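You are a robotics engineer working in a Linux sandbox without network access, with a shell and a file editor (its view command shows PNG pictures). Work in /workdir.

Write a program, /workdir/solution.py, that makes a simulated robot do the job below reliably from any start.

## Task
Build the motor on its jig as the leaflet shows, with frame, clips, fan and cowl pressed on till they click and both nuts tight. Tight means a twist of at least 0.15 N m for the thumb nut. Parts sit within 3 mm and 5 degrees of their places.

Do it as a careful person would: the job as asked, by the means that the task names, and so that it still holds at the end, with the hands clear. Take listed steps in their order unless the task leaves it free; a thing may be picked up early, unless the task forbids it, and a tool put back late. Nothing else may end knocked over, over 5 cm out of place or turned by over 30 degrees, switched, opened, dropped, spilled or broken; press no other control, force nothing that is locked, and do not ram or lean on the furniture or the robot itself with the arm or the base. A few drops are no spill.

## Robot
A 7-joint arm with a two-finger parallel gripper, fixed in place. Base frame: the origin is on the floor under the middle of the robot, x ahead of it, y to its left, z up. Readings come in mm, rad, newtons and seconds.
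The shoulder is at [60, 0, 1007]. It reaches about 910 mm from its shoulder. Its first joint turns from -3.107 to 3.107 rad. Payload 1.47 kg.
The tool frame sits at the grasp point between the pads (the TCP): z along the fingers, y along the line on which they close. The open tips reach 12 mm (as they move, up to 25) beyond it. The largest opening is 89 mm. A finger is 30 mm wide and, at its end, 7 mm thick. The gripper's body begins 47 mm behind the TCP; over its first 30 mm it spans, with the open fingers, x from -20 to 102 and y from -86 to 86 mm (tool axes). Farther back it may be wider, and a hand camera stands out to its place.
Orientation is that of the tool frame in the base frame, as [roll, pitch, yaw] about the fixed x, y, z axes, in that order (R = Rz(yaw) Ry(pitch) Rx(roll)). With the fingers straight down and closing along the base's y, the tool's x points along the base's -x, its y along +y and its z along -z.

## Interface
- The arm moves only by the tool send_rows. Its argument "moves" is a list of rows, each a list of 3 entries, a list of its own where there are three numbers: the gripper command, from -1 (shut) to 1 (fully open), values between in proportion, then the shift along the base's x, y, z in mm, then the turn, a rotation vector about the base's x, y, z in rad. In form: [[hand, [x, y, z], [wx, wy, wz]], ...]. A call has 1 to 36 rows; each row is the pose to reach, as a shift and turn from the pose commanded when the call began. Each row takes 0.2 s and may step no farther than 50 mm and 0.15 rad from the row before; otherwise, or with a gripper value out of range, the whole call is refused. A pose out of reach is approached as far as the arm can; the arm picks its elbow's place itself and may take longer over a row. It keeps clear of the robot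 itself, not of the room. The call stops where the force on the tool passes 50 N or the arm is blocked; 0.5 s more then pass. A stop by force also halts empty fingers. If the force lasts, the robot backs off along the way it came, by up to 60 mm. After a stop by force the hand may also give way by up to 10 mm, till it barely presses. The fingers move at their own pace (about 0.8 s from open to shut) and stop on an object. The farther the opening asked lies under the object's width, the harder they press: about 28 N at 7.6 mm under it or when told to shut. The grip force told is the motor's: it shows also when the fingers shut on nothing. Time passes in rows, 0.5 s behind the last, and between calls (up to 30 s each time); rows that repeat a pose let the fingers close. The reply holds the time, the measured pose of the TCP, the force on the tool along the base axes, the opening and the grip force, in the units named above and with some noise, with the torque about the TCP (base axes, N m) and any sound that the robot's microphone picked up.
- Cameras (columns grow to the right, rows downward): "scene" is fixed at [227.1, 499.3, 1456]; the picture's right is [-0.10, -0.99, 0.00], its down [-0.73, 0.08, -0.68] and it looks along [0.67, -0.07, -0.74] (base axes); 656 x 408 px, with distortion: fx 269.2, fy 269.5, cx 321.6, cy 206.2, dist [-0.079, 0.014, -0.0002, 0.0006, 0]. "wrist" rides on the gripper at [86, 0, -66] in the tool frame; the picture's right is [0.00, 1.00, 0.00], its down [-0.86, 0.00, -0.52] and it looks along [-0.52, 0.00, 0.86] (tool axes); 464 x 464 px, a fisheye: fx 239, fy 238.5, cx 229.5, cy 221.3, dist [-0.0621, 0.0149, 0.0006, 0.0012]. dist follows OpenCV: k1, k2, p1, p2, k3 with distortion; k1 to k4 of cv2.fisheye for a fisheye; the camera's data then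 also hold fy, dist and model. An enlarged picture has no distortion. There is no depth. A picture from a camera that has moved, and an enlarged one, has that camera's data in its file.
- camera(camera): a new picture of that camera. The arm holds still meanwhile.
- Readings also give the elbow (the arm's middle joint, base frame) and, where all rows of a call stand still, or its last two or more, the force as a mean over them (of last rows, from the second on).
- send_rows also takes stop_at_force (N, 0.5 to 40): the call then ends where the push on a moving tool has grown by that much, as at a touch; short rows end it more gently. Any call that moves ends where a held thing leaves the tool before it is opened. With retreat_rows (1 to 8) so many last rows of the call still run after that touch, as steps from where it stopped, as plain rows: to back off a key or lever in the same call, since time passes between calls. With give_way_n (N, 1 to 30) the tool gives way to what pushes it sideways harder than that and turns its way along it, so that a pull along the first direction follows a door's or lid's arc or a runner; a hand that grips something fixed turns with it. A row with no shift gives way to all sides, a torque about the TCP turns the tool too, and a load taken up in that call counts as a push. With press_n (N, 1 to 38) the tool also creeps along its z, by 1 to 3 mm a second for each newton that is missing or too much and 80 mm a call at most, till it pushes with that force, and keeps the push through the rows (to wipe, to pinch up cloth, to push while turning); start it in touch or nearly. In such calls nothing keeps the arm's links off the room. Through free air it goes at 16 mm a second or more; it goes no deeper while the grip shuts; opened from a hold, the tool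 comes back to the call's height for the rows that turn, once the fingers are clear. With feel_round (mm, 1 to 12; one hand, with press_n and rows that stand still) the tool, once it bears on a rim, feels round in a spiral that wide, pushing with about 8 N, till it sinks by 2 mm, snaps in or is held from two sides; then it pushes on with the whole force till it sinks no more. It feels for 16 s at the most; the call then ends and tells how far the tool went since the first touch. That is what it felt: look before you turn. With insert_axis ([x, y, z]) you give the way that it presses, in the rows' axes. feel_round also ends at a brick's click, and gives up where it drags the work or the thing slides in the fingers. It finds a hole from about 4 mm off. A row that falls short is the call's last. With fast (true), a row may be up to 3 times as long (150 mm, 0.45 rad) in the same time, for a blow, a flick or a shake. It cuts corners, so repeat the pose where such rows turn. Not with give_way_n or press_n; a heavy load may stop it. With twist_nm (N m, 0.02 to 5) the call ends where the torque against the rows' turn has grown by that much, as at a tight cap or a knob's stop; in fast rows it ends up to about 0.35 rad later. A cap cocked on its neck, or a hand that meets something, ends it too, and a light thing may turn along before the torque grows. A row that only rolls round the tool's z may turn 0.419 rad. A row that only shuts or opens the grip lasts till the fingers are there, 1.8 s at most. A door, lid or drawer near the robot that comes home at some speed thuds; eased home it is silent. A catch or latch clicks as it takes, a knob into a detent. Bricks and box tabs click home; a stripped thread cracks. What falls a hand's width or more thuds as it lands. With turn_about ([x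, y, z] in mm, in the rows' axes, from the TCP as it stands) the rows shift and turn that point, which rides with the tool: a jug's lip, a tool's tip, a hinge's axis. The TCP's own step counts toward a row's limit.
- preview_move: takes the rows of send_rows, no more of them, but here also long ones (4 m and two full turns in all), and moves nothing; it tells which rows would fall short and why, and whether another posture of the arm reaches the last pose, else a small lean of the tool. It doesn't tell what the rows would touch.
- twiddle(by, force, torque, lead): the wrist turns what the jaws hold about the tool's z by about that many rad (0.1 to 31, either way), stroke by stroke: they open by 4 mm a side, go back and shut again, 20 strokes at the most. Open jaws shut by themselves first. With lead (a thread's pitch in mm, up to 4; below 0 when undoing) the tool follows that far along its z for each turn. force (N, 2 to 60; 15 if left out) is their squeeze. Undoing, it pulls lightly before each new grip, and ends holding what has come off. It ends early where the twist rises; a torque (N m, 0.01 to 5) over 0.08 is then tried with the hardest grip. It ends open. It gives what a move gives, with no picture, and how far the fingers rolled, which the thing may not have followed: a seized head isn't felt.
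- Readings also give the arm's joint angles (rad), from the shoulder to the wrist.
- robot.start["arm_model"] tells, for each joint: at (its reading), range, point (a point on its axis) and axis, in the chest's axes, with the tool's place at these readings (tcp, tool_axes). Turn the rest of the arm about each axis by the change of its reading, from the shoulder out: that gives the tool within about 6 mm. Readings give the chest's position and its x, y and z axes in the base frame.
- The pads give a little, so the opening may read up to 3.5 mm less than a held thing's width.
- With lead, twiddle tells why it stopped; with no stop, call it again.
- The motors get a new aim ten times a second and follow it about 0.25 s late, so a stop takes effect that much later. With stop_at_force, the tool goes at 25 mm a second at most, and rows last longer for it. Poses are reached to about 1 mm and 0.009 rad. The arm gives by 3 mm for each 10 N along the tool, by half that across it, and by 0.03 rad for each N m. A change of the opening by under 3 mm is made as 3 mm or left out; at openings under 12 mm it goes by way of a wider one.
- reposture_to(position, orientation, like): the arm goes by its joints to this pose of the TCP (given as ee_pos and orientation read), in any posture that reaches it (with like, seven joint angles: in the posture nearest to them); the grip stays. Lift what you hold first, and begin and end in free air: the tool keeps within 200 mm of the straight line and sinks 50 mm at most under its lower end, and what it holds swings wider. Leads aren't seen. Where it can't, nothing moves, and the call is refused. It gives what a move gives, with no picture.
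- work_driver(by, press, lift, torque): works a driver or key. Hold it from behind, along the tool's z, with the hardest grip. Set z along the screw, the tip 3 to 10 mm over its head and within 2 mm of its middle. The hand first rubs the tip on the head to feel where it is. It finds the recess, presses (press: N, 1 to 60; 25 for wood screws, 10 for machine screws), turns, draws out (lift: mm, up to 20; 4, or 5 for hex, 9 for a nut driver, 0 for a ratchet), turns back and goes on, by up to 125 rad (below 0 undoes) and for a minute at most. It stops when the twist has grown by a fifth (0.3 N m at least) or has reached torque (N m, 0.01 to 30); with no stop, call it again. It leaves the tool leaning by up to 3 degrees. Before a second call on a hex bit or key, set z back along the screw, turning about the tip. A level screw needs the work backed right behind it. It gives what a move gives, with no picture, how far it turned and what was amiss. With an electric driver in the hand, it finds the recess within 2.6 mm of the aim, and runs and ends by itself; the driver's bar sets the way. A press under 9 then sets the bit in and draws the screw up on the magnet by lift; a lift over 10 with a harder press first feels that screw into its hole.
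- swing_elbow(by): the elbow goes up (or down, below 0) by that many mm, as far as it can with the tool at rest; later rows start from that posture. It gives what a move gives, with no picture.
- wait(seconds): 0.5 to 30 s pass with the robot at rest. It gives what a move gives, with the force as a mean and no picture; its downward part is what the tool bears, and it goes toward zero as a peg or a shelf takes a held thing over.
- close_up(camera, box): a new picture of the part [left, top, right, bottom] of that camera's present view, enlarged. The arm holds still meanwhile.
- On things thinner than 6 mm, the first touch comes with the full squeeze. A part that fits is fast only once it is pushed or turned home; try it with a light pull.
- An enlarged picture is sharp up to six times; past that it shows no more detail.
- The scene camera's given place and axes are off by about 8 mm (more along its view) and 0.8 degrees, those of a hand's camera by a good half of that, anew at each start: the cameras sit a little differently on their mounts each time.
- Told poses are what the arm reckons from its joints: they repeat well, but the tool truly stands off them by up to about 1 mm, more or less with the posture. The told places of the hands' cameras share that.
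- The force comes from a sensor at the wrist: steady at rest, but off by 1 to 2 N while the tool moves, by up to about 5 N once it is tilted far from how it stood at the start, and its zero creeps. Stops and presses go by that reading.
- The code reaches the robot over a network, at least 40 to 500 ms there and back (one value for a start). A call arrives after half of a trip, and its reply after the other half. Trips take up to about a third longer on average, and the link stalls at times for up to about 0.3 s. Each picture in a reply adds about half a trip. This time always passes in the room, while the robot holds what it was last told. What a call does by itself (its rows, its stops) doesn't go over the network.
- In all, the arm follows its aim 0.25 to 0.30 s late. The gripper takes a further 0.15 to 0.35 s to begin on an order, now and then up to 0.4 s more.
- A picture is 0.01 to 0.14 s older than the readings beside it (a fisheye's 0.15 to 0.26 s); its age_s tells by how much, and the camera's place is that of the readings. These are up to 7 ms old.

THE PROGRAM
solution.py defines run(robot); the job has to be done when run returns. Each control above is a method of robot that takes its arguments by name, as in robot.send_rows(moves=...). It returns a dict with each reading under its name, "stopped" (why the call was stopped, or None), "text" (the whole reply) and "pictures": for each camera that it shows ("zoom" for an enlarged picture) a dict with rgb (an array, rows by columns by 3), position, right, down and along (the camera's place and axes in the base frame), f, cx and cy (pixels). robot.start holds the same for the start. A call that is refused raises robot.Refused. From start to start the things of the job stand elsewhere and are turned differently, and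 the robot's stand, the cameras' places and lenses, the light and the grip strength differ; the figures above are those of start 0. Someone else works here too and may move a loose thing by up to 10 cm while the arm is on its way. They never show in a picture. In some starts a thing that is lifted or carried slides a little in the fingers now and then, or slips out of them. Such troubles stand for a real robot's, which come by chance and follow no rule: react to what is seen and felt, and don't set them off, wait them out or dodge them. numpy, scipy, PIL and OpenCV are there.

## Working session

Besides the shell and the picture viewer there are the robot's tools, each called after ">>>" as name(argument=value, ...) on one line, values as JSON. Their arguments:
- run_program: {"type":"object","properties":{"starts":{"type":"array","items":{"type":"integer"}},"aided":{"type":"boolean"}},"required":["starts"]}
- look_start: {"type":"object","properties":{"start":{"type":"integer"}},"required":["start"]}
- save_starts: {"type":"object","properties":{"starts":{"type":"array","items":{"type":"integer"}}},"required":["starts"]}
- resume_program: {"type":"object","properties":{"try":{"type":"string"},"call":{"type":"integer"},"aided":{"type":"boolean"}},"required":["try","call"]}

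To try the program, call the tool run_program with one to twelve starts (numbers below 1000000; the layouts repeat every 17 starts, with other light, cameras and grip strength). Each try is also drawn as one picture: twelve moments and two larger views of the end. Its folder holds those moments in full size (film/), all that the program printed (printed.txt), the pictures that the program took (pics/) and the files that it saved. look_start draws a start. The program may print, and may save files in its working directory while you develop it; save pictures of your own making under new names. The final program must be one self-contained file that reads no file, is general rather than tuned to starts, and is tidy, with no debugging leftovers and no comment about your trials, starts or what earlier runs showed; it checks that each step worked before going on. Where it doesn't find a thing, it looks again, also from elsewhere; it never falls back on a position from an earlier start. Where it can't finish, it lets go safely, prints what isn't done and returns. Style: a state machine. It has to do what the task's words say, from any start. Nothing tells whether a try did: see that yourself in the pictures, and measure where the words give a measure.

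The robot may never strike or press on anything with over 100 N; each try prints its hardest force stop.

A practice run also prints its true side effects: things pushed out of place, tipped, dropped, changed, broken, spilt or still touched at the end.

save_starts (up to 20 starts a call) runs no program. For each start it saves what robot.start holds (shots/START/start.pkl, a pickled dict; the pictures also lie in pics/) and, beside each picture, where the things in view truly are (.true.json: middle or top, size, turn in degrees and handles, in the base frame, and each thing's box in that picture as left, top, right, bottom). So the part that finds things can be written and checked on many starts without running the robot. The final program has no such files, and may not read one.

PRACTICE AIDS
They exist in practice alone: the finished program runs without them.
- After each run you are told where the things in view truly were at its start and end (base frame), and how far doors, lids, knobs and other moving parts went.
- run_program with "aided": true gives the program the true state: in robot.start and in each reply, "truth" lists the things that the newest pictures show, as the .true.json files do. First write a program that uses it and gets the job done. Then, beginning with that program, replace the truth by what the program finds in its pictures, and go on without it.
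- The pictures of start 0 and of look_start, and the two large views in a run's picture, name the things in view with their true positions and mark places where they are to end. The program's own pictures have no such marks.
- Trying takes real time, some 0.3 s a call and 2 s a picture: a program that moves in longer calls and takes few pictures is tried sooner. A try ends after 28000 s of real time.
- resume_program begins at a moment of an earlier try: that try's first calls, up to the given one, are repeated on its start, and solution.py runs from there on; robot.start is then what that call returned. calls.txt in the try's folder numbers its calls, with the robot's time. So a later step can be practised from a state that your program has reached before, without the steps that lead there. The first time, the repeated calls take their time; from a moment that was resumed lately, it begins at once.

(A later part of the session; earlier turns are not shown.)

```bash
cd /workdir; cat src/d_hand.py
```

```text
# ----------------------------------------------------------------------------------------- motion

WIDEST = 89.0
SPARE_REACH = 8.0


def bearing_of(position):
    """The direction of a position from the shoulder."""
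    return np.arctan2(position[1], position[0] - 60)


def wrist_turn(tool):
    """About how far the wrist is turned from its middle, where the camera faces away from the shoulder."""
    return wrap(yaw_of(tool) - bearing_of(tool[:3, 3]))


def path(start, end, stride, swing):
    """Poses from start to end in a straight line; the wrist turns the way that keeps it off its stops."""
    first = bearing_of(start[:3, 3]) + wrist_turn(start)
    turn = bearing_of(end[:3, 3]) + wrist_turn(end) - first
    level = pose(yaw=-first) @ start
    lean = turn_of(pose(yaw=-first - turn) @ end @ inverse(level))
    line = end[:3, 3] - start[:3, 3]
    count = int(np.ceil(max(np.linalg.norm(line) / stride, (abs(turn) + np.linalg.norm(lean)) / swing, 1e-6)))
    poses = []
    for share in np.arange(1, count + 1) / count:
        step = pose(yaw=first + share * turn, lean=share * lean) @ level
        step[:3, 3] = start[:3, 3] + share * line
        poses.append(step)
    return poses


class Hand:
    """The tool: where it is told to be (aim), where it is (pose), what it feels, hears and sees."""

    def __init__(self, robot):
        self.robot, self.command, self.sounds, self.fell_short = robot, 1.0, [], False
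        self.read(robot.start)
        self.aim = self.pose.copy()
        self.lens = robot.start["pictures"]["wrist"]
        self.on_tool = inverse(self.pose) @ View(self.lens, self.pose, self.width).told
        self.mount, self.bias = np.eye(4), np.zeros(3)
        model = robot.start["arm_model"]
        joints = np.array(model["point"])
        self.shoulder = joints[1] + robot.start["chest position"]
        self.arm_length = np.linalg.norm(joints[3] - joints[1]) + np.linalg.norm(joints[5] - joints[3])
        wrist = (np.array(model["tcp"]) - joints[5]) @ np.array(model["tool_axes"]).T
        self.hand_length, self.wrist_offset = wrist[2], np.linalg.norm(wrist[:2])

    def read(self, reply):
        self.reply = reply
        self.pose = pose(reply["ee_pos"], lean=Rotation.from_euler("xyz", reply["orientation"]).as_rotvec())
        self.force = np.array(reply["wrist_force"])
        self.width = reply["opening"]
        self.fell_short |= "out of reach" in reply["text"]
        self.sounds += [line for line in reply["text"].splitlines() if line.startswith("heard")]
        return reply

    @property
    def position(self):
        return self.pose[:3, 3]

    @property
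    def tangled(self):
        """Whether the arm has strayed far from its usual posture."""
        _, _, upper_roll, _, lower_roll, wrist_bend, _ = self.reply["joint angles"]
        return (self.fell_short or abs(upper_roll) > 0.8 or abs(lower_roll) > 1.4 or wrist_bend < 0.1
                or tilt_of(self.pose) < 125 * DEG)

    def rows(self, poses):
        return [[self.command, (step[:3, 3] - self.aim[:3, 3]).tolist(), turn_of(step @ inverse(self.aim)).tolist()]
                for step in poses]

    def run(self, poses, **limits):
        """Sends poses as rows. True if the arm ran through them all."""
        while poses:
            count = 1
            while count < min(len(poses), 36) and np.linalg.norm(turn_of(poses[count] @ inverse(self.aim))) < 2.8:
                count += 1
            batch, poses = poses[:count], poses[count:]
            reply = self.read(self.robot.send_rows(moves=self.rows(batch), **limits))
            self.aim = batch[-1].copy()
            if reply["stopped"] or "out of reach" in reply["text"]:
                self.aim = self.pose.copy()
                return False
        astray = inverse(self.aim) @ self.pose
        if np.linalg.norm(astray[:3, 3]) > 2.5 or np.linalg.norm(turn_of(astray)) > 0.02:
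            self.aim = self.pose.copy()
        return True

    def move(self, *targets, width=None, stride=45.0, swing=0.14, rest=0, **limits):
        """Goes through the targets in straight lines and rests for some rows. True if it got there."""
        if width is not None:
            self.command = float(np.clip(2 * width / WIDEST - 1, -1, 1))
        poses = [self.aim]
        for target in targets:
            poses += path(poses[-1], target, stride, swing)
        return self.run(poses[1:] + [poses[-1]] * rest, **limits)

    def grip(self, width):
        self.move(width=width, rest=2)

    def settle(self, target, tolerance=0.5):
        """Brings the measured pose onto the target by aiming off."""
        for _ in range(3):
            miss = target @ inverse(self.pose)
            error = (target[:3, 3] - self.position) * [1, 1, 0]
            if np.linalg.norm(error) < tolerance and np.linalg.norm(turn_of(miss)) < 0.007:
                return
            aim = pose(self.aim[:3, 3] + 0.6 * error, lean=0.6 * turn_of(miss)) @ pose(lean=turn_of(self.aim))
            self.move(shift(z=3) @ aim, aim, rest=3)

    def spare_reach(self, tool):
        """How much the arm is short of full stretch with the tool there."""
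        line = carry(tool, (0, 0, -self.hand_length)) - self.shoulder
        along = line @ tool[:3, 2]
        return self.arm_length - np.hypot(along, np.linalg.norm(line - along * tool[:3, 2]) - self.wrist_offset)

    def drawn_in(self, tool):
        """The pose, drawn towards the robot as far as the arm needs it."""
        while self.spare_reach(tool) < SPARE_REACH:
            tool = shift(*-2 * heading(bearing_of(tool[:3, 3]))) @ tool
        return tool

    def straighten(self, target):
        """Goes to the target with the elbow up and the wrist off its stops."""
        bearing = bearing_of(target[:3, 3])
        self.read(self.robot.reposture_to(
            position=target[:3, 3].tolist(), orientation=Rotation.from_matrix(target[:3, :3]).as_euler("xyz").tolist(),
            like=[bearing, 0.0, 0.0, 1.8, 0.0, 1.3, -wrist_turn(target)]))
        self.aim, self.fell_short = self.pose.copy() if self.reply["stopped"] else target.copy(), False

    def eye_at(self, position, yaw, tilt=0.0):
        """The tool's pose that puts the camera at a position."""
        tool = tool_pose((0, 0, 0), yaw, tilt)
        return shift(*(position - carry(tool, self.on_tool[:3, 3]))) @ tool

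    def learn_mount(self, sightings, frame):
        """Finds the camera's true place on the hand from traced edges of one thing, and returns that thing's pose."""
        views = [view for view, _, _ in sightings]
        terms = np.vstack([np.c_[view.reading[:3, :3], np.eye(3)[:, :2]] for view in views])
        offsets = np.concatenate([view.told[:3, 3] - view.reading[:3, 3] for view in views])
        solved = np.linalg.lstsq(terms, offsets, rcond=None)[0]
        self.on_tool[:3, 3], self.bias = solved[:3], np.r_[solved[3:], 0]
        turn = pose(lean=turn_of(self.on_tool))

        def unpack(x):
            return inverse(turn) @ pose((x[0], x[1], 0), lean=x[2:5] / 200) @ turn, frame @ pose(x[5:8], x[8] / 100)

        def errors(x):
            mount, place = unpack(x)
            return np.concatenate([view.correct(mount, self.bias).misfit(place, edges, trace)
                                   for view, edges, trace in sightings])

        rough = least_squares(errors, np.zeros(9), loss="soft_l1").x
        self.mount, place = unpack(least_squares(errors, rough, loss="cauchy", f_scale=0.5).x)
        return place

    def slide_mount(self, rise):
        """Corrects the camera's place along the hand, given that things are higher by rise than it showed."""
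        turn = pose(lean=turn_of(self.on_tool))
        self.mount = inverse(turn) @ shift(z=-rise) @ turn @ self.mount

    def seen(self, picture):
        view = View(picture, self.pose.copy(), self.width).correct(self.mount, self.bias)
        view.reading = self.pose.copy()
        view.tool[:3, 3] = view.told[:3, 3] - self.bias - self.pose[:3, :3] @ self.on_tool[:3, 3]
        return view

    def look_wide(self):
        return self.seen(self.robot.camera(camera="wrist")["pictures"]["wrist"])

    def look(self, points, margin=0.0):
        """A close-up that takes in the points, with a margin around them."""
        local = carry(inverse(self.pose @ self.on_tool @ self.mount), np.atleast_2d(points))
        pixels = lens(self.lens, local)
        extra = margin * self.lens["f"] / np.linalg.norm(local, axis=1, keepdims=True)
        low, high = (pixels - extra).min(0), (pixels + extra).max(0)
        size = np.array(self.lens["rgb"].shape[1::-1])
        half = np.clip((high - low).max() / 2, size.min() / 12, size.min() / 3)
        middle = np.clip((low + high) / 2, half, size - half)
        corners = [int(round(value)) for value in (*(middle - half), *(middle + half))]
        return self.seen(self.robot.close_up(camera="wrist", box=corners)["pictures"]["zoom"])
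```

```bash
cd /workdir; cat src/e_steps.py
```

```text
# ------------------------------------------------------------------------------------- the leaflet

@dataclass
class Step:
    """A part, its seat in the jig's frame, and how it is handled. Heights on the part count from its foot."""
    shape: Shape
    seat: np.ndarray
    span: float             # its width between the pads
    tips: float             # the height of the finger tips on it
    entry: float            # how far above its seat it begins to go in
    guide: Shape            # the thing to aim by
    side: float = 0.0       # where the camera stands when it goes in: 0 on the studs' line, PI / 2 behind the jig
    grip: tuple = (0, 0)    # the middle of the pads in its own x and y
    swivel: float = 0.0     # how far the fingers may be turned from square to it
    short: float = 0.0      # how far above its seat the fingers have to let go
    pusher: float = 0.0     # the opening at which the finger tips bear on its top
    clicks: bool = False

    @property
    def near(self):
        """How far above its seat it may stop and still be surely in."""
        return self.short + max(4.0 if self.clicks else 2.0, (0.3 if self.shape is MAGNET else 0.12) * self.entry)

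    def hold(self, turn, tilt):
        """The tool's pose in the part's frame."""
        yaw = self.side - yaw_of(self.seat) + turn
        return tool_pose((*self.grip, self.tips + 3), yaw, tilt) @ shift(z=3 - tip_reach(self.span))


def both(make):
    return [make(pose()), make(pose(yaw=PI))]


STEPS = [
    Step(DRIVE_SHIELD, shift(), 58, 1, 10, JIG, pusher=30),
    Step(BEARING, shift(z=8), 26, 3, 6.5, DRIVE_SHIELD, short=4.3, pusher=10),
    Step(FRAME, shift(z=10), 58, 46, 14, DRIVE_SHIELD, pusher=46, clicks=True),
    *both(lambda turn: Step(MAGNET, turn @ shift(z=14), 13.2, 39, 56, FRAME, grip=(0, 17.8), short=18)),
    Step(ARMATURE, shift(z=-20), 20, 94, 90, FRAME),
    Step(BRUSH_PLATE, shift(z=70), 58, -1, 56, FRAME, swivel=20 * DEG, pusher=36),
    *both(lambda turn: Step(BRUSH, turn @ shift(0, 18, 76), 10, 7, 14, BRUSH_PLATE, PI / 2, (0, 8.5))),
    *both(lambda turn: Step(CLIP, turn @ shift(0, 20.5, 76), 19, 4, 14, BRUSH_PLATE, PI / 2, (0, 3), clicks=True)),
    *both(lambda turn: Step(SLEEVE, turn @ shift(STUD, 0, 76), 15, 3, 44, BRUSH_PLATE, pusher=9)),
    Step(BEARING, shift(z=96), 26, 1, 30, ARMATURE, PI / 2, pusher=14),
    Step(FAN_SHIELD, shift(z=96), 58, 1, 30, BRUSH_PLATE, pusher=30),
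    *both(lambda turn: Step(NUT, turn @ shift(STUD, 0, 108), 23, 2, 12, FAN_SHIELD, short=6)),
    Step(FAN, shift(z=110), 45, 4, 16, ARMATURE, pusher=11, clicks=True),
    Step(COWL, shift(z=108), 57.6, 3, 18, FAN_SHIELD, pusher=44, clicks=True)]


# ---------------------------------------------------------------------------- ways to take a part

LEAST_BITE = 3.2        # how far the pads have to reach down a part's side


@dataclass
class Grasp:
    """A way to take a part: its pose counted as the hold needs it, the tool's pose in its frame, the pads' span.

    With a rest, the part is only set down again, turned like that, and falls by drop as the fingers open.
    """
    cost: float
    pose: np.ndarray
    hold: np.ndarray
    span: float
    rest: np.ndarray = None
    drop: float = 0.0
    play: float = 12.0      # how much wider than the span the fingers come down

    @property
    def tool(self):
        return self.pose @ self.hold


def fitting_grasps(step, part, floor, jig, reachable):
    """The holds with which the part can go straight onto the motor. The fingers stay above floor."""
    twins = np.arange(0, 2 * PI, part.shape.period or 15 * DEG)
    turns = {0.0, step.swivel, -step.swivel} | ({PI} if part.shape.period == 2 * PI else set())
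    for flip, twin, turn in product(part.shape.flips, twins, turns):
        frame = part.pose @ flip @ pose(yaw=twin)
        lowest = max(floor, frame[2, 3] + step.tips - 1) if step.short else floor
        for tilt in np.arange(0, 37, 2) * DEG if tilt_of(frame) < 32 * DEG else ():
            hold = step.hold(turn, tilt)
            if reachable(frame @ hold):
                shallower = max(lowest - underside(frame @ hold, step.span), 0)
                cost = tilt / DEG + shallower ** 2 + strain(jig @ step.seat @ hold)
                if shallower <= max(part.shape.face.top - step.tips - LEAST_BITE, 0):
                    yield Grasp(cost, frame, shift(z=shallower) @ hold, step.span)
                break


def strain(tool):
    """A cost for how far the wrist has to turn."""
    twist = abs(wrist_turn(tool))
    return 1.5 * twist + 100 * max(twist - 140 * DEG, 0)


def contact(points):
    """How the pads would meet points given in the frame of the finger tips: the middle, the span and the length."""
    x, y, z = points[(abs(points[:, 0]) < 15) & (points[:, 2] < 0)].T
    firm = (abs(x) < 14) & (z < -2.2)
    patches = [np.c_[x, y, z][firm & (side > side.max(initial=-99) - 0.2)] for side in (y, -y)]
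    if min(map(len, patches)) < 3:
        return None
    first, second = (patch.mean(0) for patch in patches)
    if np.linalg.norm((first - second)[::2]) > 2.5:
        return None
    return (first + second) / 2, np.ptp(y), min(np.linalg.norm(np.ptp(patch, axis=0)) for patch in patches)


def facings(frame, shape):
    """Turns, in a part's frame, whose y axis the pads may close along: across the part or, if it is short, along it."""
    round_here = shape is FRAME and tilt_of(frame) > PI / 4 or not shape.period
    across = [pose(yaw=side * PI / 2 + round_here * np.arctan2(frame[2, 1], frame[2, 0])) for side in range(4)]
    return across + [leaning(90, 0, 0), leaning(90, 0, 180)] * (shape.height < 60)


def turning_grasps(part, floor):
    """The holds from above with which the part, however it lies, can be set down again, upright if possible."""
    shape = part.shape
    for flip in shape.flips:
        frame = part.pose @ flip
        for facing, tilt in product(facings(frame, shape), np.arange(-120, 240, 5) * DEG):
            tips = frame @ shift(*shape.centre) @ facing @ tool_pose((0, 0, 0), 0, tilt)
            for hold, span, cost in pinches(frame, shape, tips, floor) if tips[2, 2] < -0.85 else ():
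                for quarters in (-1, 0, 1, 2):
                    slant, rest = tilt - quarters * PI / 2, leaning(y=90 * quarters) @ inverse(facing)
                    if -31 * DEG < slant < 81 * DEG:
                        cloud = carry(rest, shape.cloud)
                        drop = max(cloud[:, 2].min() - underside(rest @ hold, span), 0)
                        tips_over = slant > PI / 4 and (facing[2, 2] > 0.5 or shape is MAGNET)
                        detour = 0 if tilt_of(rest) < PI / 4 else 25 if tips_over else 60
                        effort = detour + 1.5 * drop + 0.3 * drop ** 2 + 0.05 * abs(slant) / DEG
                        if clearance(shift(z=drop) @ rest @ hold, span + 10, cloud) > 0.5:
                            yield Grasp(cost + effort, frame, hold, span, rest, drop)


def pinches(frame, shape, tips, floor):
    """Holds of a part with the finger tips turned as given, at each place along it: the hold, the span and a cost."""
    tips = shift(z=max(-8, floor - underside(tips @ shift(z=-tip_reach(20)), 20))) @ tips
    points, forward = carry(inverse(tips) @ frame, shape.skin), heading(yaw_of(tips))
    for along in np.arange(-36, 37, 2.0):
        found = contact(points - along * forward @ tips[:3, :3])
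        if found is None or found[1] > WIDEST - 12:
            continue
        middle, span, length = found
        pads = shift(*along * forward) @ tips @ shift(y=middle[1])
        tool = pads @ shift(z=-tip_reach(span))
        hold = inverse(frame) @ shift(z=max(floor - underside(tool, span), 0)) @ tool
        lever = np.linalg.norm(carry(pads, middle * [1, 0, 1]) - carry(frame, shape.centre))
        if clearance(hold, span + 10, shape.cloud) > 1.5:
            yield hold, span, 30 + max(12 - length, 0) + lever * len(shape.skin) / 6000 / length
```

```bash
cd /workdir; sed -n 1,360p src/f_job.py
```

```text
# ---------------------------------------------------------------------------------- state machine

JIG_HEIGHT = 34.0       # of its boss over the bench
BACK_AREA = np.array([[(x, y, -JIG_HEIGHT) for y in range(176, 280, 4)] for x in range(-240, 251, 10)], float)
OUTLOOKS = np.array([(x, y * turn - 30, -JIG_HEIGHT) for x, turn in ((345, 1), (115, -1), (-115, 1), (-345, -1))
                     for y in (-120, 0, 120)])
WORK_AREA = np.array([(x, y, -JIG_HEIGHT) for x in range(-380, 381, 20) for y in range(-120, 131, 20)])
NUT_TORQUE = 0.22       # N m
CRAMPED = 200           # the cost of a grasp above which the part is better pushed to where there is room
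MOST_SETBACKS = 16      # in one step


class Job:
    """Each state is a method that returns the next state."""

    def __init__(self, robot):
        self.hand = Hand(robot)
        self.jig = self.palette = None
        self.loose, self.built, self.holders = [], [], []
        self.leaflet = None                         # points on it
        self.first_sights = []                      # for each outlook, the bench's plan before any part was moved
        self.first_places = []                      # the parts as they stood then
        self.part = self.last_seen = None           # the part in work, and the place to look for it
        self.grasp = self.held = None               # how it is taken, and its pose in the tool's frame
        self.goal = None                            # the part's seat as measured
        self.push = None                            # the tool's first and last pose for pushing it out of a corner
        self.misses = []                            # the tool's poses at which the fingers failed to get it
        self.presses = self.setbacks = 0
        self.trouble = ""

    @property
    def step(self):
        return STEPS[len(self.built)]

    @property
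    def bench(self):
        return self.jig.pose[2, 3] - JIG_HEIGHT

    @property
    def motor(self):
        return [self.jig, *self.built]

    @property
    def top(self):
        """The height of the motor's top so far."""
        return max(thing.pose[2, 3] + thing.shape.height for thing in self.motor)

    def unwind(self):
        """Lifts the hand high, draws it in and brings the arm back to its usual posture."""
        hand, bearing = self.hand, bearing_of(self.hand.position)
        home = tool_pose([60, 0, self.bench + 360] + 430 * heading(bearing), bearing)
        high = hand.drawn_in(shift(z=max(self.bench + 230 - hand.aim[2, 3], 0)) @ hand.aim)
        hand.move(high, shift(*(home - high)[:3, 3]) @ high, stride=30)
        hand.straighten(home)

    def travel(self, target, **how):
        """Goes up, across over everything in the way, and down to the target."""
        hand = self.hand
        for _ in range(2):
            if hand.tangled:
                self.unwind()
            top = max(hand.aim[2, 3], target[2, 3], self.bench + 215)
            ways = [hand.drawn_in(shift(z=top - end[2, 3]) @ end) for end in (hand.aim, target)]
            if hand.move(*ways, target, **how):
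                return
            if not hand.fell_short:
                break
        raise Trouble("the arm was held up on its way")

    def obstacles(self, but=None):
        """Points on everything that stands on the bench."""
        clouds = [thing.cloud for thing in self.motor + self.loose + self.holders if thing is not but]
        return np.vstack(clouds + [self.leaflet])

    def place_leaflet(self, plans):
        """Takes the leaflet as a wall that leans back from where the plans cease to show bare bench behind the jig."""
        bare = np.zeros(BACK_AREA.shape[:2], bool)
        for plan in plans:
            bare |= plan.bare(carry(self.jig.pose, BACK_AREA))
        depths = minimum_filter1d(np.maximum(np.cumprod(bare, axis=1).sum(1) - 2, 0), 3)
        feet = BACK_AREA[np.arange(len(depths)), depths]
        self.leaflet = carry(self.jig.pose, np.vstack([feet + [0, 0.25 * z, z] for z in range(0, 300, 10)]))

    def ferry(self, *targets, doubt=0.0):
        """Carries the part gently through the targets, and no higher than the things on the way call for.

        It may hang out of its known place in the fingers by as much as doubt.
        """
        hand, shape, points = self.hand, self.step.shape, self.obstacles()
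        cloud = carry(self.held, shape.cloud)

        def lowest(tool):
            tool = shift(z=self.bench + 25 - min(carry(tool, cloud)[:, 2].min(), underside(tool, hand.width))) @ tool
            near, load = points[np.linalg.norm(points[:, :2] - tool[:2, 3], axis=1) < 320], carry(tool, cloud)
            beneath = near[cKDTree(load[:, :2]).query(near[:, :2], distance_upper_bound=14 + doubt)[0] < np.inf]
            tool = shift(z=max(beneath[:, 2].max(initial=0) + 8 - load[:, 2].min(), 0)) @ tool
            while clearance(tool, hand.width, near) < 6:
                tool = shift(z=6) @ tool
            return tool[2, 3] + doubt

        poses = [hand.aim]
        for target in targets:
            poses += path(poses[-1], target, 16, 0.1)
        heights = maximum_filter1d([lowest(tool) for tool in poses], 3)
        ways = [hand.drawn_in(shift(z=height - tool[2, 3]) @ tool) for tool, height in zip(poses, heights)]
        if not hand.move(*ways, targets[-1], stride=20, rest=4):
            raise Trouble(f"the {shape.name} was lost or held up on the way")

    # ------------------------------------------------------------------------- getting its bearings

    def find_jig(self):
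        """Looks around ahead of the robot for the jig, at any height that a bench may have."""
        hand = self.hand
        high = max(hand.position[2], 1080.0)
        hand.move(shift(z=high - hand.position[2]) @ hand.aim, width=WIDEST)
        for bearing in np.array([25, 0, 50, -25, -50]) * DEG:
            hand.straighten(tool_pose([60, 0, high] + 430 * heading(bearing), bearing))
            hand.move(rest=2)
            view = hand.look_wide()
            guesses = []
            for drop in 250 * 1.05 ** np.arange(17):
                plan = Plan(view, pose(view.eye - [0, 0, drop]), drop, 3.0)
                guesses += plan.search(JIG, 25, yaws_of(JIG, 3.0), count=2)
            guesses.sort(key=lambda guess: -guess.score)
            fits = [fit([view], guess, (5, 5, 15, 0.003, 0.003, 0.2), reach=4) for guess in guesses[:6]]
            for guess in sorted(fits, key=lambda guess: -guess.score)[:2]:
                if guess.score > 0.5:
                    eye = guess.pose[:3, 3] + [0, 0, 300]
                    hand.move(hand.eye_at(eye, bearing_of(eye)), rest=2)
                    self.jig = self.jig_in(hand.look(guess.pose[:3, 3], 130), guess, 25)
                    if self.jig.score > 0.6:
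                        if self.jig.pose[:3, 1] @ heading(bearing_of(eye)) < 0:
                            self.jig.pose = self.jig.pose @ pose(yaw=PI)
                        return self.calibrate
        raise Trouble("the jig is nowhere to be seen")

    @staticmethod
    def jig_in(view, guess, doubt):
        """The jig as one view shows it, within doubt of the guess."""
        near = seek(view, guess, (doubt, doubt, doubt, 0, 0, 0.15 * doubt * DEG), step=doubt / 10)
        return fit([view], near, (5, 5, 8, 0.01, 0.01, 0.1), reach=3)

    def calibrate(self):
        """Views the jig from all round to learn how the camera sits on the hand and how it renders colours."""
        hand, centre = self.hand, self.jig.pose[:3, 3]
        sightings = []
        for turn, slant, distance in ((110, 25, 240), (40, 40, 230), (-30, 10, 250), (-110, 35, 230), (-60, 42, 200),
                                      (10, 20, 200)):
            yaw = bearing_of(centre) + turn * DEG
            eye = centre + distance * (np.sin(slant * DEG) * heading(yaw) + [0, 0, np.cos(slant * DEG)])
            self.travel(hand.eye_at(eye, yaw), rest=4)
            view = hand.look(carry(self.jig.pose, JIG.rims[:, :3]), 8)
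            jig = self.jig_in(view, self.jig, 14)
            if jig.score > 0.5:
                edges = view.edges_of(jig)
                sightings.append((view, edges, view.trace(jig.pose, edges, 2.5)))
        if len(sightings) < 4:
            raise Trouble("the jig does not show clearly enough to calibrate the camera")
        self.jig.pose = hand.learn_mount(sightings, upright(self.jig.pose))

        def tint(spots):
            colours = [view.colours(carry(self.jig.pose, spots), [self.jig]) for view, _, _ in sightings]
            return np.median(tint_of(np.vstack(colours)), axis=0)

        self.palette = Palette(tint(JIG.spots(-25, -5)), tint(JIG.spots(8, 20) - [0, 0, 9]))
        return self.touch_jig

    def touch_jig(self):
        """Feels for the jig's height, which tells how far along the hand the camera sits."""
        hand, boss = self.hand, self.jig.pose[:3, 3]
        self.travel(tool_pose(boss + [0, 0, 45], yaw_of(self.jig.pose)), width=30)
        if hand.move(shift(z=-35) @ hand.aim, stride=3, stop_at_force=3):
            raise Trouble("the jig is not at the height where it was seen")
        rise = hand.position[2] - tip_reach(hand.width) - boss[2]
        hand.slide_mount(rise)
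        self.jig.pose = shift(z=rise) @ self.jig.pose
        self.place_leaflet([])
        return self.survey

    # ----------------------------------------------------------------------------- finding the parts

    def overlook(self, spot, height, margin, aside=0.0):
        """A view down on a spot and a margin round it, from a height over the bench."""
        hand, bearing, points = self.hand, bearing_of(spot), self.obstacles()
        eye, tilt = np.r_[spot[:2], self.bench + height] + 60 * heading(bearing) + aside * heading(bearing + PI / 2), 0.0
        while (hand.spare_reach(hand.eye_at(eye, bearing, tilt)) < 2 * SPARE_REACH
               or clearance(hand.eye_at(eye, bearing, tilt), WIDEST, points) < 15):
            eye, tilt = eye - 15 * heading(bearing), tilt + 3 * DEG
        self.travel(hand.eye_at(eye, bearing, tilt), width=WIDEST, rest=3)
        return hand.look(spot, margin)

    def survey(self):
        """Searches the whole bench for standing parts whose places are not known, each time from elsewhere."""
        missing = [step.shape for step in STEPS[len(self.built):]]
        for thing in self.loose:
            missing.remove(thing.shape)
        aside = 35 * bool(self.first_sights) * heading(2.4 * self.setbacks)
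        finds, plans = [], []
        for spot in carry(self.jig.pose, OUTLOOKS) + aside:
            view = self.overlook(spot, 370, 150)
            finds += candidates(view, spot, 200, self.palette, dict.fromkeys(missing))
            plans.append(Plan(view, pose(spot), 240, 1.5, self.palette))
        found = sort_out(finds, missing, self.motor + self.loose)
        self.loose += found
        self.holders += [Thing(HOLDERS[thing.shape], pose((*thing.pose[:2, 3], self.bench), yaw_of(self.jig.pose)))
                         for thing in found if thing.shape in STORED]
        if not self.first_sights:
            self.first_sights, self.first_places = plans, [replace(thing) for thing in found]
            self.last_seen = self.jig.middle
            self.place_leaflet(plans)
        return self.choose

    def search(self):
        """Looks for the part wherever the bench has changed, beginning near where it last was.

        Places where the fingers have missed it again and again come last, and so do the tops of other parts.
        """
        shape, tried, unlikely = self.step.shape, [], []

        def misses_at(spot):
            return sum(gap(miss, pose(spot)) < shape.size + 20 for miss in self.misses)

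        for first in sorted(self.first_sights, key=lambda plan: gap(plan.frame, pose(self.last_seen))):
            plan = Plan(self.overlook(first.frame[:3, 3], 370, 150), first.frame, 240, 1.5, self.palette)
            for spot in plan.newcomers(first, self.first_places, self.built + self.loose, self.holders, shape):
                if all(np.linalg.norm(spot - other) > 0.4 * shape.size + 5 for other in tried):
                    tried.append(spot)
                    if misses_at(spot) > 2:
                        unlikely.append(spot)
                    elif self.examine(spot):
                        return self.choose
        if self.setbacks > 3:
            beneath = sorted(self.loose, key=lambda thing: gap(thing.pose, pose(self.last_seen)))[:5]
            unlikely += [np.r_[thing.middle[:2], thing.cloud[:, 2].max()] for thing in beneath]
        if any(self.examine(spot) for spot in sorted(unlikely, key=misses_at)):
            return self.choose
        self.setbacks += 2
        return self.survey

    def examine(self, spot):
        """Takes a close look at a spot from two sides. If the part is there, it is noted among the loose ones."""
        shape = self.step.shape
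        views = [self.overlook(spot, 290, 1.3 * shape.size + 18, aside) for aside in (0, 110 * (-1) ** self.setbacks)]
        others = [thing for thing in self.motor + self.loose if gap(thing.pose, pose(spot)) < 220]
        thing = identify(views, shape, spot, others)
        painted = any(self.palette.bears_out(view, thing, others) for view in views)
        enough = 0.55 if shape in (BRUSH, SLEEVE) else 0.48 if shape.size < 20 else 0.38
        if thing.score < enough or not (painted or shape is BEARING) or self.impossible(thing, others):
            return False
        thing.pose = min((thing.pose @ flip for flip in shape.flips), key=tilt_of)
        if tilt_of(thing.pose) < 3 * DEG:
            thing.pose, thing.stray = upright(thing.pose), False
        if abs(thing.bottom - self.bench) < 2:
            thing.pose = shift(z=self.bench - thing.bottom) @ thing.pose
        self.loose.append(thing)
        return True

    def impossible(self, thing, others):
        """Whether the thing would be sunk into one of the others or into a holder."""
        return (any(other.holds(thing.cloud, -1.0).mean() > 0.03 for other in others)
                or any(holder.holds(thing.cloud, -2.0).mean() > 0.3
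                       or thing.holds(carry(holder.pose, holder.shape.spots(-np.inf, -1)), -1.5).sum() > 2
                       for holder in self.holders))

    # --------------------------------------------------------------------------------- taking a part

    def reachable(self, tool):
        return self.hand.spare_reach(tool) > SPARE_REACH

    def stored(self, part):
        return not part.stray and abs(part.bottom - self.bench - STORED.get(part.shape, -99)) < 2

    def plan_grasp(self, part):
        """The best way to take a part: for the motor if that can be done, or else to set it down in a better way."""
        stored, points = self.stored(part), self.obstacles(part)
        points = points[np.linalg.norm((points - part.middle)[:, :2], axis=1) < 260]
        points = points[~part.holds(points, 1.0)]

        def best_of(grasps, floor, best):
            above = points[points[:, 2] > floor + 1]
            for grasp in sorted(grasps, key=lambda grasp: grasp.cost):
                if grasp.cost < best.cost and self.reachable(grasp.tool):
                    room = clearance(grasp.tool, grasp.span + grasp.play, above)
                    if room < 1:
                        grasp.play /= 2
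                        room = min(clearance(grasp.tool, grasp.span + grasp.play, above), 1)
                    if room < -2:
                        continue
                    grasp.cost += (strain(grasp.tool) + 2 * max(8 - room, 0) + 25 * max(-room, 0) + 40 * (1 - part.score)
                                   + 25 * sum(alike(grasp.tool, miss) for miss in self.misses) ** 2)
                    best = min(best, grasp, key=lambda grasp: grasp.cost)
            return best

        best, floors = Grasp(np.inf, None, None, 0), (part.bottom - 9 * stored, max(part.bottom - 9, self.bench))
        for floor in floors:
            if best.hold is None:
                best = best_of(fitting_grasps(self.step, part, floor, self.jig.pose, self.reachable), floor, best)
        for rise in () if stored and best.hold is not None else (0, 5, 10, 15):
            if best.cost > 60 + 4 * rise:
                best = best_of(turning_grasps(part, floors[0] + rise), floors[0], best)
        return best

    def choose(self):
        """Picks the handiest of the loose parts that the step calls for."""
        plans = [(self.plan_grasp(thing), thing) for thing in self.loose if thing.shape is self.step.shape]
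        if not plans or self.setbacks > MOST_SETBACKS:
            raise Trouble(f"no {self.step.shape.name} is to be had")
        self.grasp, self.part = min(plans, key=lambda plan: plan[0].cost)
        self.last_seen = self.part.middle
        self.push = self.way_out() if self.grasp.cost > CRAMPED and not self.stored(self.part) else None
        if self.push:
            return self.nudge
        if self.grasp.hold is None:
            raise Trouble(f"the fingers cannot get at the {self.step.shape.name}")
        self.part.pose = self.grasp.pose
        return self.approach

    def way_out(self):
        """The tool's first and last pose for a push that gives the part the most room, if there is one."""
        part, cloud, points = self.part, self.part.cloud, thinned(self.obstacles(self.part), 3)
        points = points[np.linalg.norm((points - part.middle)[:, :2], axis=1) < 260]
        beside, rolls = cKDTree(points[:, :2]), abs(part.pose[2, 2]) < 0.5 and not part.shape.period

        def merit(yaw):
            way = heading(yaw)
            x, y, _ = carry(inverse(self.jig.pose), part.middle + 50 * way)
            jammed = max(part.holds(points - length * way, -0.5).sum() for length in range(5, 51, 5))
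            return (min(beside.query((cloud + 50 * way)[:, :2])[0].min(), 40) - max(abs(x) - 380, -120 - y, 0)
                    - 15 * rolls * (1 - abs(part.pose[:3, 2] @ way)) - 0.5 * jammed)

        for worth, yaw in sorted(((merit(yaw), yaw) for yaw in np.arange(0, 360, 15) * DEG), reverse=True):
            way, heights = heading(yaw), np.arange(self.bench + 2, cloud[:, 2].max() - 4, 4)
            ahead = cloud[abs((cloud - part.middle) @ heading(yaw + PI / 2)) < 19]
            behind = part.middle + (((ahead - part.middle) @ way).min() - 20) * way
            for height, tilt, quarters in product(heights if worth > -15 else (), (0, 30 * DEG), (1, 3, 0, 2)):
                start = tool_pose(behind, yaw + quarters * PI / 2, tilt) @ shift(z=-tip_reach(0))
                tools = [shift(*length * way[:2], height - underside(start, 0)) @ start for length in (0, 20, 40, 60)]
                if strain(start) < 10 and clearance(tools[0], 0, cloud) > 1 and all(
                        self.reachable(tool) and clearance(tool, 0, points) > 1 for tool in tools):
                    return tools[0], tools[-1]
        return None

    def nudge(self):
        """Pushes the part out of a corner with the shut fingers."""
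        hand, (start, end) = self.hand, self.push
        back = shift(z=self.bench - self.part.cloud[:, 2].max() - 20)
        self.travel(start @ back, width=0, rest=2)
        if hand.move(start, stride=5, stop_at_force=5):
            hand.move(end, stride=3, stop_at_force=12)
        hand.move(shift(*(start - end)[:3, 3] / 12) @ hand.aim, hand.aim @ back, stride=10)
        self.loose.remove(self.part)
        self.setbacks += 1
        return self.search

    @property
    def hover(self):
        """The tool's pose on the part, drawn back until the finger tips are clear of it."""
        hold = self.grasp.hold
        return hold @ shift(z=carry(inverse(hold), self.step.shape.cloud)[:, 2].min() - tip_reach(self.grasp.span) - 14)
```

```bash
cd /workdir; sed -n 360,710p src/f_job.py
```

```text
    def approach(self):
        """Hovers over the part and measures it from there."""
        hand, part = self.hand, self.part
        self.travel(hand.drawn_in(part.pose @ self.hover), width=self.grasp.span + self.grasp.play, rest=4)
        for _ in range(2):
            seen = locate(hand.look(part.bounds, 8), part, 6)
            if seen.score < (0.4 if part.stray else max(0.7 - 0.02 * self.setbacks, 0.55)):
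                raise Trouble(f"the {part.shape.name} is not where it was")
            moved, part.pose = gap(seen.pose, part.pose), seen.pose if part.stray else upright(seen.pose)
            hand.settle(part.pose @ self.hover, 0.8)
            if moved < 3:
                break
        return self.pick

    def pick(self):
        """Goes down on the part, grips it and lifts it."""
        hand, part, grasp = self.hand, self.part, self.grasp
        grasp.pose = part.pose
        self.misses.append(grasp.tool)
        hand.move(shift(*(grasp.tool[:3, 3] - hand.position)) @ hand.aim, stride=5, rest=2, stop_at_force=6)
        if np.linalg.norm(hand.position - grasp.tool[:3, 3]) > 2.5:
            raise Trouble(f"the fingers met something on their way to the {part.shape.name}")
        hand.grip(0)
        if abs(hand.width - grasp.span) > (1.5 + 0.1 * self.setbacks if grasp.rest is None else 4):
            raise Trouble(f"the fingers did not close on the {part.shape.name}")
        self.held = shift(y=-(inverse(hand.pose) @ grasp.tool)[1, 3]) @ inverse(hand.pose) @ part.pose
        self.loose.remove(part)
        kept = hand.move(shift(z=45 if part.shape is ARMATURE else 15) @ hand.aim, stride=8)
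        if self.holding and hand.position[2] < grasp.tool[2, 3] + 5:
            self.let_go()
            raise Trouble(f"what the fingers took for the {part.shape.name} does not come loose")
        if grasp.rest is None:
            self.misses.pop()
        if not kept:
            raise Trouble(f"the {part.shape.name} did not come up with the fingers")
        return self.bring if grasp.rest is None else self.set_down

    def free_place(self):
        """A pose on the bench for the held part in its new rest, where the hand has room now and to take it again.

        The armature can only be stood up in its stand.
        """
        hand, shape, grasp, points = self.hand, self.step.shape, self.grasp, thinned(self.obstacles(), 6)
        lying = shift(*-carry(grasp.rest, shape.centre)[:2], -carry(grasp.rest, shape.cloud)[:, 2].min()) @ grasp.rest
        stands, steep = tilt_of(grasp.rest) < PI / 4, tilt_of(grasp.rest @ grasp.hold) < 135 * DEG
        spots = carry(self.jig.pose, WORK_AREA)
        if shape is ARMATURE and stands:
            spots = np.array([carry(thing.pose, (0, 0, STORED[shape]))
                              for thing in self.holders if thing.shape is HOLDERS[shape]])
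        room = cKDTree(points[:, :2]).query(spots[:, :2])[0] - shape.radius
        costs = (np.maximum(70 - room, 0) + 0.1 * abs(np.linalg.norm(spots - hand.shoulder, axis=1) - 600)
                 + 0.05 * np.linalg.norm(spots - hand.position, axis=1))
        if len(spots) > 1:
            near_edge = np.maximum(2 * shape.size - 140 - WORK_AREA[:, 1], 0)
            costs += 30 * np.maximum(10 - room, 0) + (not stands) * near_edge
        best = np.inf, None
        for cost, spot in sorted(zip(costs, spots), key=lambda entry: entry[0]):
            for turn in [turn * DEG for turn in range(-135, 136, 15) if abs(turn) >= 60 or not steep]:
                place = pose(spot, bearing_of(spot) + turn) @ lying
                tool = shift(z=grasp.drop) @ place @ grasp.hold
                over_work_area = abs(carry(inverse(self.jig.pose) @ tool, (0, 0, -200))[0]) < 430
                if cost > best[0] or not self.reachable(tool) or not (over_work_area or shape is ARMATURE):
                    continue
                towards_top = np.arctan2(place[1, 2], place[0, 2]) if abs(place[2, 2]) < 0.7 else yaw_of(tool)
                again = tool_pose(spot + [0, 0, shape.size + 10], towards_top, -20 * DEG * (not stands))
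                now, later = (clearance(each, grasp.span + 12, points) for each in (tool, again))
                total = (cost + max(35 - now, 0) + 5 * abs(turn - wrist_turn(hand.pose)) + strain(again)
                         + 2 * max(12 - later, 0) + 60 * (not self.reachable(again)))
                if now > 5 and total < best[0]:
                    best = total, place
        if best[1] is None:
            raise Trouble(f"there is no room to set the {shape.name} down")
        return best[1]

    def set_down(self):
        """Turns the part to its new rest and sets it down, to take it anew."""
        hand, shape, grasp = self.hand, self.step.shape, self.grasp
        self.goal = self.free_place()
        depth = 42 if shape is ARMATURE else 0
        over = shift(z=grasp.drop + depth + 12) @ self.goal @ inverse(self.held)
        self.ferry(tool_pose(over[:3, 3], yaw_of(over)), over)
        self.measure_held()
        start = shift(z=grasp.drop + depth + 6) @ self.goal @ inverse(self.held)
        hand.move(start, stride=10, rest=3)
        hand.settle(start, 0.8)
        hand.move(shift(z=grasp.drop - 1.5 - self.above_goal) @ hand.aim, stride=2 + depth / 20, rest=1, stop_at_force=4)
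        if self.holding and self.above_goal > grasp.drop + 10:
            hand.move(rest=2, press_n=10, feel_round=5, insert_axis=[0, 0, -1])
        if not self.holding or self.above_goal > grasp.drop + 10:
            raise Trouble(f"the {shape.name} could not be set down")
        self.let_go()
        self.setbacks += 1
        self.last_seen = np.r_[carry(self.goal, shape.centre)[:2], self.bench]
        if tilt_of(self.goal) > PI / 4:
            return self.choose if self.examine(self.last_seen) else self.search
        self.loose.append(Thing(shape, self.goal))
        return self.choose

    def let_go(self):
        """Opens the fingers and draws them back from the part."""
        hand, self.held = self.hand, None
        hand.grip(self.grasp.span + 10)
        hand.move(hand.aim @ inverse(self.grasp.hold) @ self.hover, stride=8)

    # -------------------------------------------------------------------------------- fitting a part

    @property
    def held_thing(self):
        return Thing(self.step.shape, self.hand.pose @ self.held, stray=self.grasp.rest is not None)

    @property
    def above_goal(self):
        return self.held_thing.pose[2, 3] - self.goal[2, 3]

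    @property
    def snapped(self):
        """Whether the part is one that clicks home and was heard to."""
        return self.step.clicks and any("snap" in sound or "click" in sound for sound in self.hand.sounds)

    def measure_held(self, slide=4.0, swing=6 * DEG):
        """Measures how the part sits in the fingers, where it may have slid and swung by so much."""
        view = self.hand.look(self.held_thing.bounds, 3 + slide)
        pivot = view.tool @ shift(z=tip_reach(self.grasp.span) - 5)
        thing = self.held_thing.moved(view.tool @ self.held)
        slack = np.array([0.7, 0.4, 0.4, 0.007, 0.015, 0.02 if thing.shape.period or thing.stray else 1e-5])
        seen = fit([view], thing, slack, pivot=pivot)
        if seen.score < 0.75:
            slid = fit([view], seek(view, thing, (5, 0.8, slide, 0, swing, 0), pivot=pivot), 2 * slack, pivot=pivot)
            seen = slid if slid.score > seen.score + 0.18 else seen
        if seen.score < (0.3 if thing.stray else 0.45):
            raise Trouble(f"the {thing.shape.name} does not show in the fingers")
        self.held = inverse(view.tool) @ seen.pose

    def base_of(self, guide):
        """The jig's frame as a thing that sits on it tells."""
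        if guide is self.jig:
            return guide.pose
        base = guide.pose @ inverse(STEPS[self.built.index(guide)].seat)
        return base if guide.shape.period else pose(base[:3, 3], yaw_of(self.jig.pose))

    def bring(self):
        """Carries the part to the jig, to where the camera sees both the part and its seat, and measures them."""
        hand, step = self.hand, self.step
        guide = next(thing for thing in self.motor if thing.shape is step.guide)
        seat = self.base_of(guide) @ step.seat
        rise = max(step.entry + 14, self.top + 8 - seat[2, 3])
        aside = -45 * heading(yaw_of(seat @ inverse(self.held)))
        self.ferry(shift(*aside[:2], rise) @ seat @ inverse(self.held))
        self.measure_held()
        view = hand.look(guide.bounds, 4)
        screens = [thing for thing in self.motor if thing is not guide] + [self.held_thing]
        seen = locate(view, guide, 1.5, screens, turn=1.5 * DEG)
        if seen.score > 0.4:
            guide.pose = pose((view.reading - view.tool + seen.pose)[:3, 3], yaw_of(seen.pose))
        self.goal = self.base_of(guide) @ step.seat
        return self.insert

    def insert(self):
        """Lowers the part into its seat, feeling round for it if need be."""
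        hand, step = self.hand, self.step
        start = shift(z=step.entry + 4) @ self.goal @ inverse(self.held)
        hand.sounds.clear()
        self.presses = 0
        if not hand.move(shift(z=hand.aim[2, 3] - start[2, 3]) @ start, start, stride=25, rest=3):
            raise Trouble(f"the {step.shape.name} did not get over its seat")
        hand.settle(start)
        hand.move(shift(z=step.short - 1.5 - self.above_goal) @ hand.aim, stride=4, rest=1, stop_at_force=5)
        if self.holding and not self.snapped and self.above_goal > step.near:
            hand.move(rest=2, press_n=10, feel_round=3, insert_axis=[0, 0, -1])
        if self.holding and not self.snapped and step.clicks:
            hand.move(shift(z=-8 - self.above_goal) @ hand.aim, stride=1, rest=2, stop_at_force=15)
        if self.holding and not self.snapped and (self.above_goal > step.near or gap(self.held_thing.pose, self.goal) > 5):
            raise Trouble(f"the {step.shape.name} does not go in")
        return self.release

    def release(self):
        """Lets go and draws the fingers up."""
        hand, step = self.hand, self.step
        self.held = None
        hand.grip(self.grasp.span + 8)
        hand.move(shift(z=max(step.entry - step.short, step.shape.height - step.tips) + 12) @ hand.aim, stride=10)
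        return self.press if step.clicks and not self.snapped else self.check

    def press(self):
        """Pushes the part home with the finger tips."""
        hand, step = self.hand, self.step
        self.presses += 1
        top = step.shape.height if step.shape is ARMATURE else step.shape.face.top
        x, y, z = carry(self.goal, (*step.grip, top))
        touch = tool_pose((x, y, z + tip_reach(step.pusher)), yaw_of(self.jig.pose) + step.side)
        clear = shift(z=max(step.entry, self.top - z, step.shape.height - top) + 10) @ touch
        hand.move(shift(z=max(hand.aim[2, 3] - clear[2, 3], 0)) @ clear, clear, width=step.pusher, rest=3)
        hand.move(shift(z=-2) @ touch, stride=4, stop_at_force=4)
        for force in (24, 36) if step.clicks else (10,):
            if not self.snapped:
                hand.move(rest=10, press_n=force)
        hand.move(shift(z=clear[2, 3] - hand.aim[2, 3]) @ hand.aim, stride=10)
        return self.check

    def inspect(self, thing, yaw):
        """A thing on the jig as two close-ups show it, one aslant from yaw and one from straight above."""
        hand, top = self.hand, max(self.top, thing.pose[2, 3] + thing.shape.height)
        views = []
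        for aside in (80, 0):
            eye = np.r_[thing.middle[:2], max(top + 105, thing.middle[2] + 130)] + aside * heading(yaw)
            tool = hand.eye_at(eye, yaw)
            hand.move(shift(z=max(tool[2, 3] - hand.aim[2, 3], 0)) @ hand.aim)
            hand.move(tool, width=WIDEST, rest=4)
            views.append(hand.look(thing.bounds, 8))
        turns = thing.shape.period > 0
        near = seek(views[1], thing, (2.4, 2.4, 0, 0, 0, 3 * DEG * turns), self.motor)
        near = seek(views[0], near, (0, 0, 8, 0, 0, 0), self.motor)
        fits = [fit(views, start, (2, 2, 3, 0.02, 0.02, 0.05 * turns + 1e-5), self.motor) for start in (thing, near)]
        return max(fits, key=lambda seen: seen.score)

    def check(self):
        """Sees whether the part sits where it belongs, from another side if need be."""
        step, name = self.step, self.step.shape.name
        for side in (0, 90, 45):
            seen = self.inspect(Thing(step.shape, self.goal), yaw_of(self.jig.pose) + side * DEG)
            if seen.score > 0.5:
                break
        self.part, self.last_seen = seen, seen.middle
        if self.snapped:
            self.part = seen if seen.score > 0.5 else Thing(step.shape, self.goal)
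            return self.count_in
        if seen.score < 0.35:
            self.examine(self.goal[:3, 3])
            raise Trouble(f"the {name} does not show in its seat")
        if step.shape is NUT:
            return self.fasten
        if seen.pose[2, 3] - self.goal[2, 3] < 2.5 and not step.clicks:
            return self.count_in
        if self.presses < 2:
            return self.press
        self.loose.append(seen.moved(upright(seen.pose)))
        raise Trouble(f"the {name} does not go home")

    def fasten(self):
        """Grips the nut upright and runs it down its stud, stroke by stroke, until it is tight."""
        hand, step, nut = self.hand, self.step, self.part
        for _ in range(8):
            grip = tool_pose(nut.pose[:3, 3] + [0, 0, 6.5 + tip_reach(step.span)], yaw_of(self.jig.pose))
            hand.move(shift(z=max(hand.aim[2, 3] - grip[2, 3], 0)) @ grip, width=step.span + 12, rest=2)
            hand.move(grip, stride=15, rest=2)
            hand.settle(grip)
            reply = hand.read(hand.robot.twiddle(by=16, force=20, torque=NUT_TORQUE, lead=0.9))
            hand.aim = hand.pose.copy()
            hand.grip(step.span + 12)
            view = hand.look(nut.bounds, 8)
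            seen = fit([view], seek(view, nut, (0.8, 0.8, 4, 0, 0, 0), step=0.4), (0.3, 0.3, 3, 0.01, 0.01, 1e-5))
            if seen.score < 0.5:
                raise Trouble("the nut does not show on its stud")
            nut.pose = upright(seen.pose)
            if "torque asked" in reply["text"] and nut.pose[2, 3] < self.goal[2, 3] + 1.8:
                hand.move(shift(z=30) @ hand.aim, stride=10)
                return self.count_in
        raise Trouble("the nut does not get tight")

    def count_in(self):
        """Notes the part as fitted and goes on to the next step."""
        self.built.append(Thing(self.part.shape, pose((*self.part.pose[:2, 3], self.goal[2, 3]), yaw_of(self.part.pose))))
        self.part, self.misses, self.setbacks = None, [], 0
        return self.choose if len(self.built) < len(STEPS) else self.withdraw

    # ---------------------------------------------------------------------------- setbacks and ending

    @property
    def holding(self):
        return self.held is not None and self.hand.width > self.grasp.span - 6

    def advance(self, state):
        """Runs one state and returns the next."""
        try:
            return state()
        except (Trouble, self.hand.robot.Refused) as trouble:
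            self.setbacks += 1
            self.trouble = str(trouble)
            self.hand.aim = self.hand.pose.copy()
            if state == self.withdraw or self.setbacks > MOST_SETBACKS + 2:
                return None if state == self.withdraw else self.withdraw
            if self.holding and (state == self.recover or self.setbacks % 3 == 0 or self.setbacks > MOST_SETBACKS):
                return self.put_down
            if self.setbacks > MOST_SETBACKS:
                return self.withdraw
            return self.recover if self.first_sights else self.find_jig

    def recover(self):
        """Goes on with the part if the fingers still have it, or else looks for it."""
        hand = self.hand
        if self.held is not None:
            hand.grip(0)
            if hand.width > 4 and not hand.reply["stopped"]:
                slid, self.grasp.span = abs(hand.width - self.grasp.span) > 3, hand.width
                if slid and self.step.shape is not ARMATURE:
                    return self.put_down
                if hand.tangled:
                    self.unwind()
                self.measure_held(0.35 * self.step.shape.height + 2, 14 * DEG)
                return self.bring if self.grasp.rest is None else self.set_down
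            self.last_seen, self.held = hand.position.copy(), None
        hand.grip(hand.width + 8)
        self.loose = [thing for thing in self.loose if thing is not self.part]
        return self.choose if self.accounted_for else self.search

    @property
    def accounted_for(self):
        """Whether the places of all loose parts of this step's kind are known."""
        shape = self.step.shape
        return sum(thing.shape is shape for thing in self.loose) >= sum(s.shape is shape for s in STEPS[len(self.built):])

    def put_down(self):
        """Lowers what the fingers hold onto the nearest free spot, however it hangs in them, and lets go."""
        hand, size, points = self.hand, self.step.shape.size, thinned(self.obstacles(), 6)
        low = shift(z=self.bench + 1 - underside(hand.aim, hand.width)) @ hand.aim
        spots = np.vstack([hand.position, carry(self.jig.pose, WORK_AREA)])[:, :2]
        room = cKDTree(points[:, :2]).query(spots)[0]
        costs = 0.05 * np.linalg.norm(spots - spots[0], axis=1) + np.maximum(size + 15 - room, 0)
        places = (pose((*spot, low[2, 3]), bearing_of(spot) - bearing_of(spots[0])) @ pose(lean=turn_of(low))
                  for spot in spots[np.argsort(costs)])
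        place = next((tool for tool in places if self.reachable(tool) and clearance(tool, hand.width + 10, points) > 3), low)
        if gap(place, low) > 1:
            self.ferry(shift(z=2 * size + 10) @ place, doubt=size)
        hand.move(place, stride=4, rest=1, stop_at_force=3)
        self.let_go()
        self.last_seen = hand.position.copy()
        return self.search if self.setbacks <= MOST_SETBACKS else self.withdraw

    def withdraw(self):
        """Opens the fingers, lifts the hand clear and says what is left undone."""
        hand = self.hand
        undone = [step.shape.name for step in STEPS[len(self.built):]]
        print(f"Not done: {', '.join(undone)} ({self.trouble})." if undone else "The motor is built.")
        hand.grip(hand.width + 8)
        hand.move(shift(z=120) @ hand.aim if self.jig is None else
                  hand.drawn_in(shift(z=max(self.bench + 320 - hand.aim[2, 3], 0)) @ hand.aim), stride=25, rest=2)


def run(robot):
    job = Job(robot)
    state = job.find_jig
    while state:
        state = job.advance(state)
```

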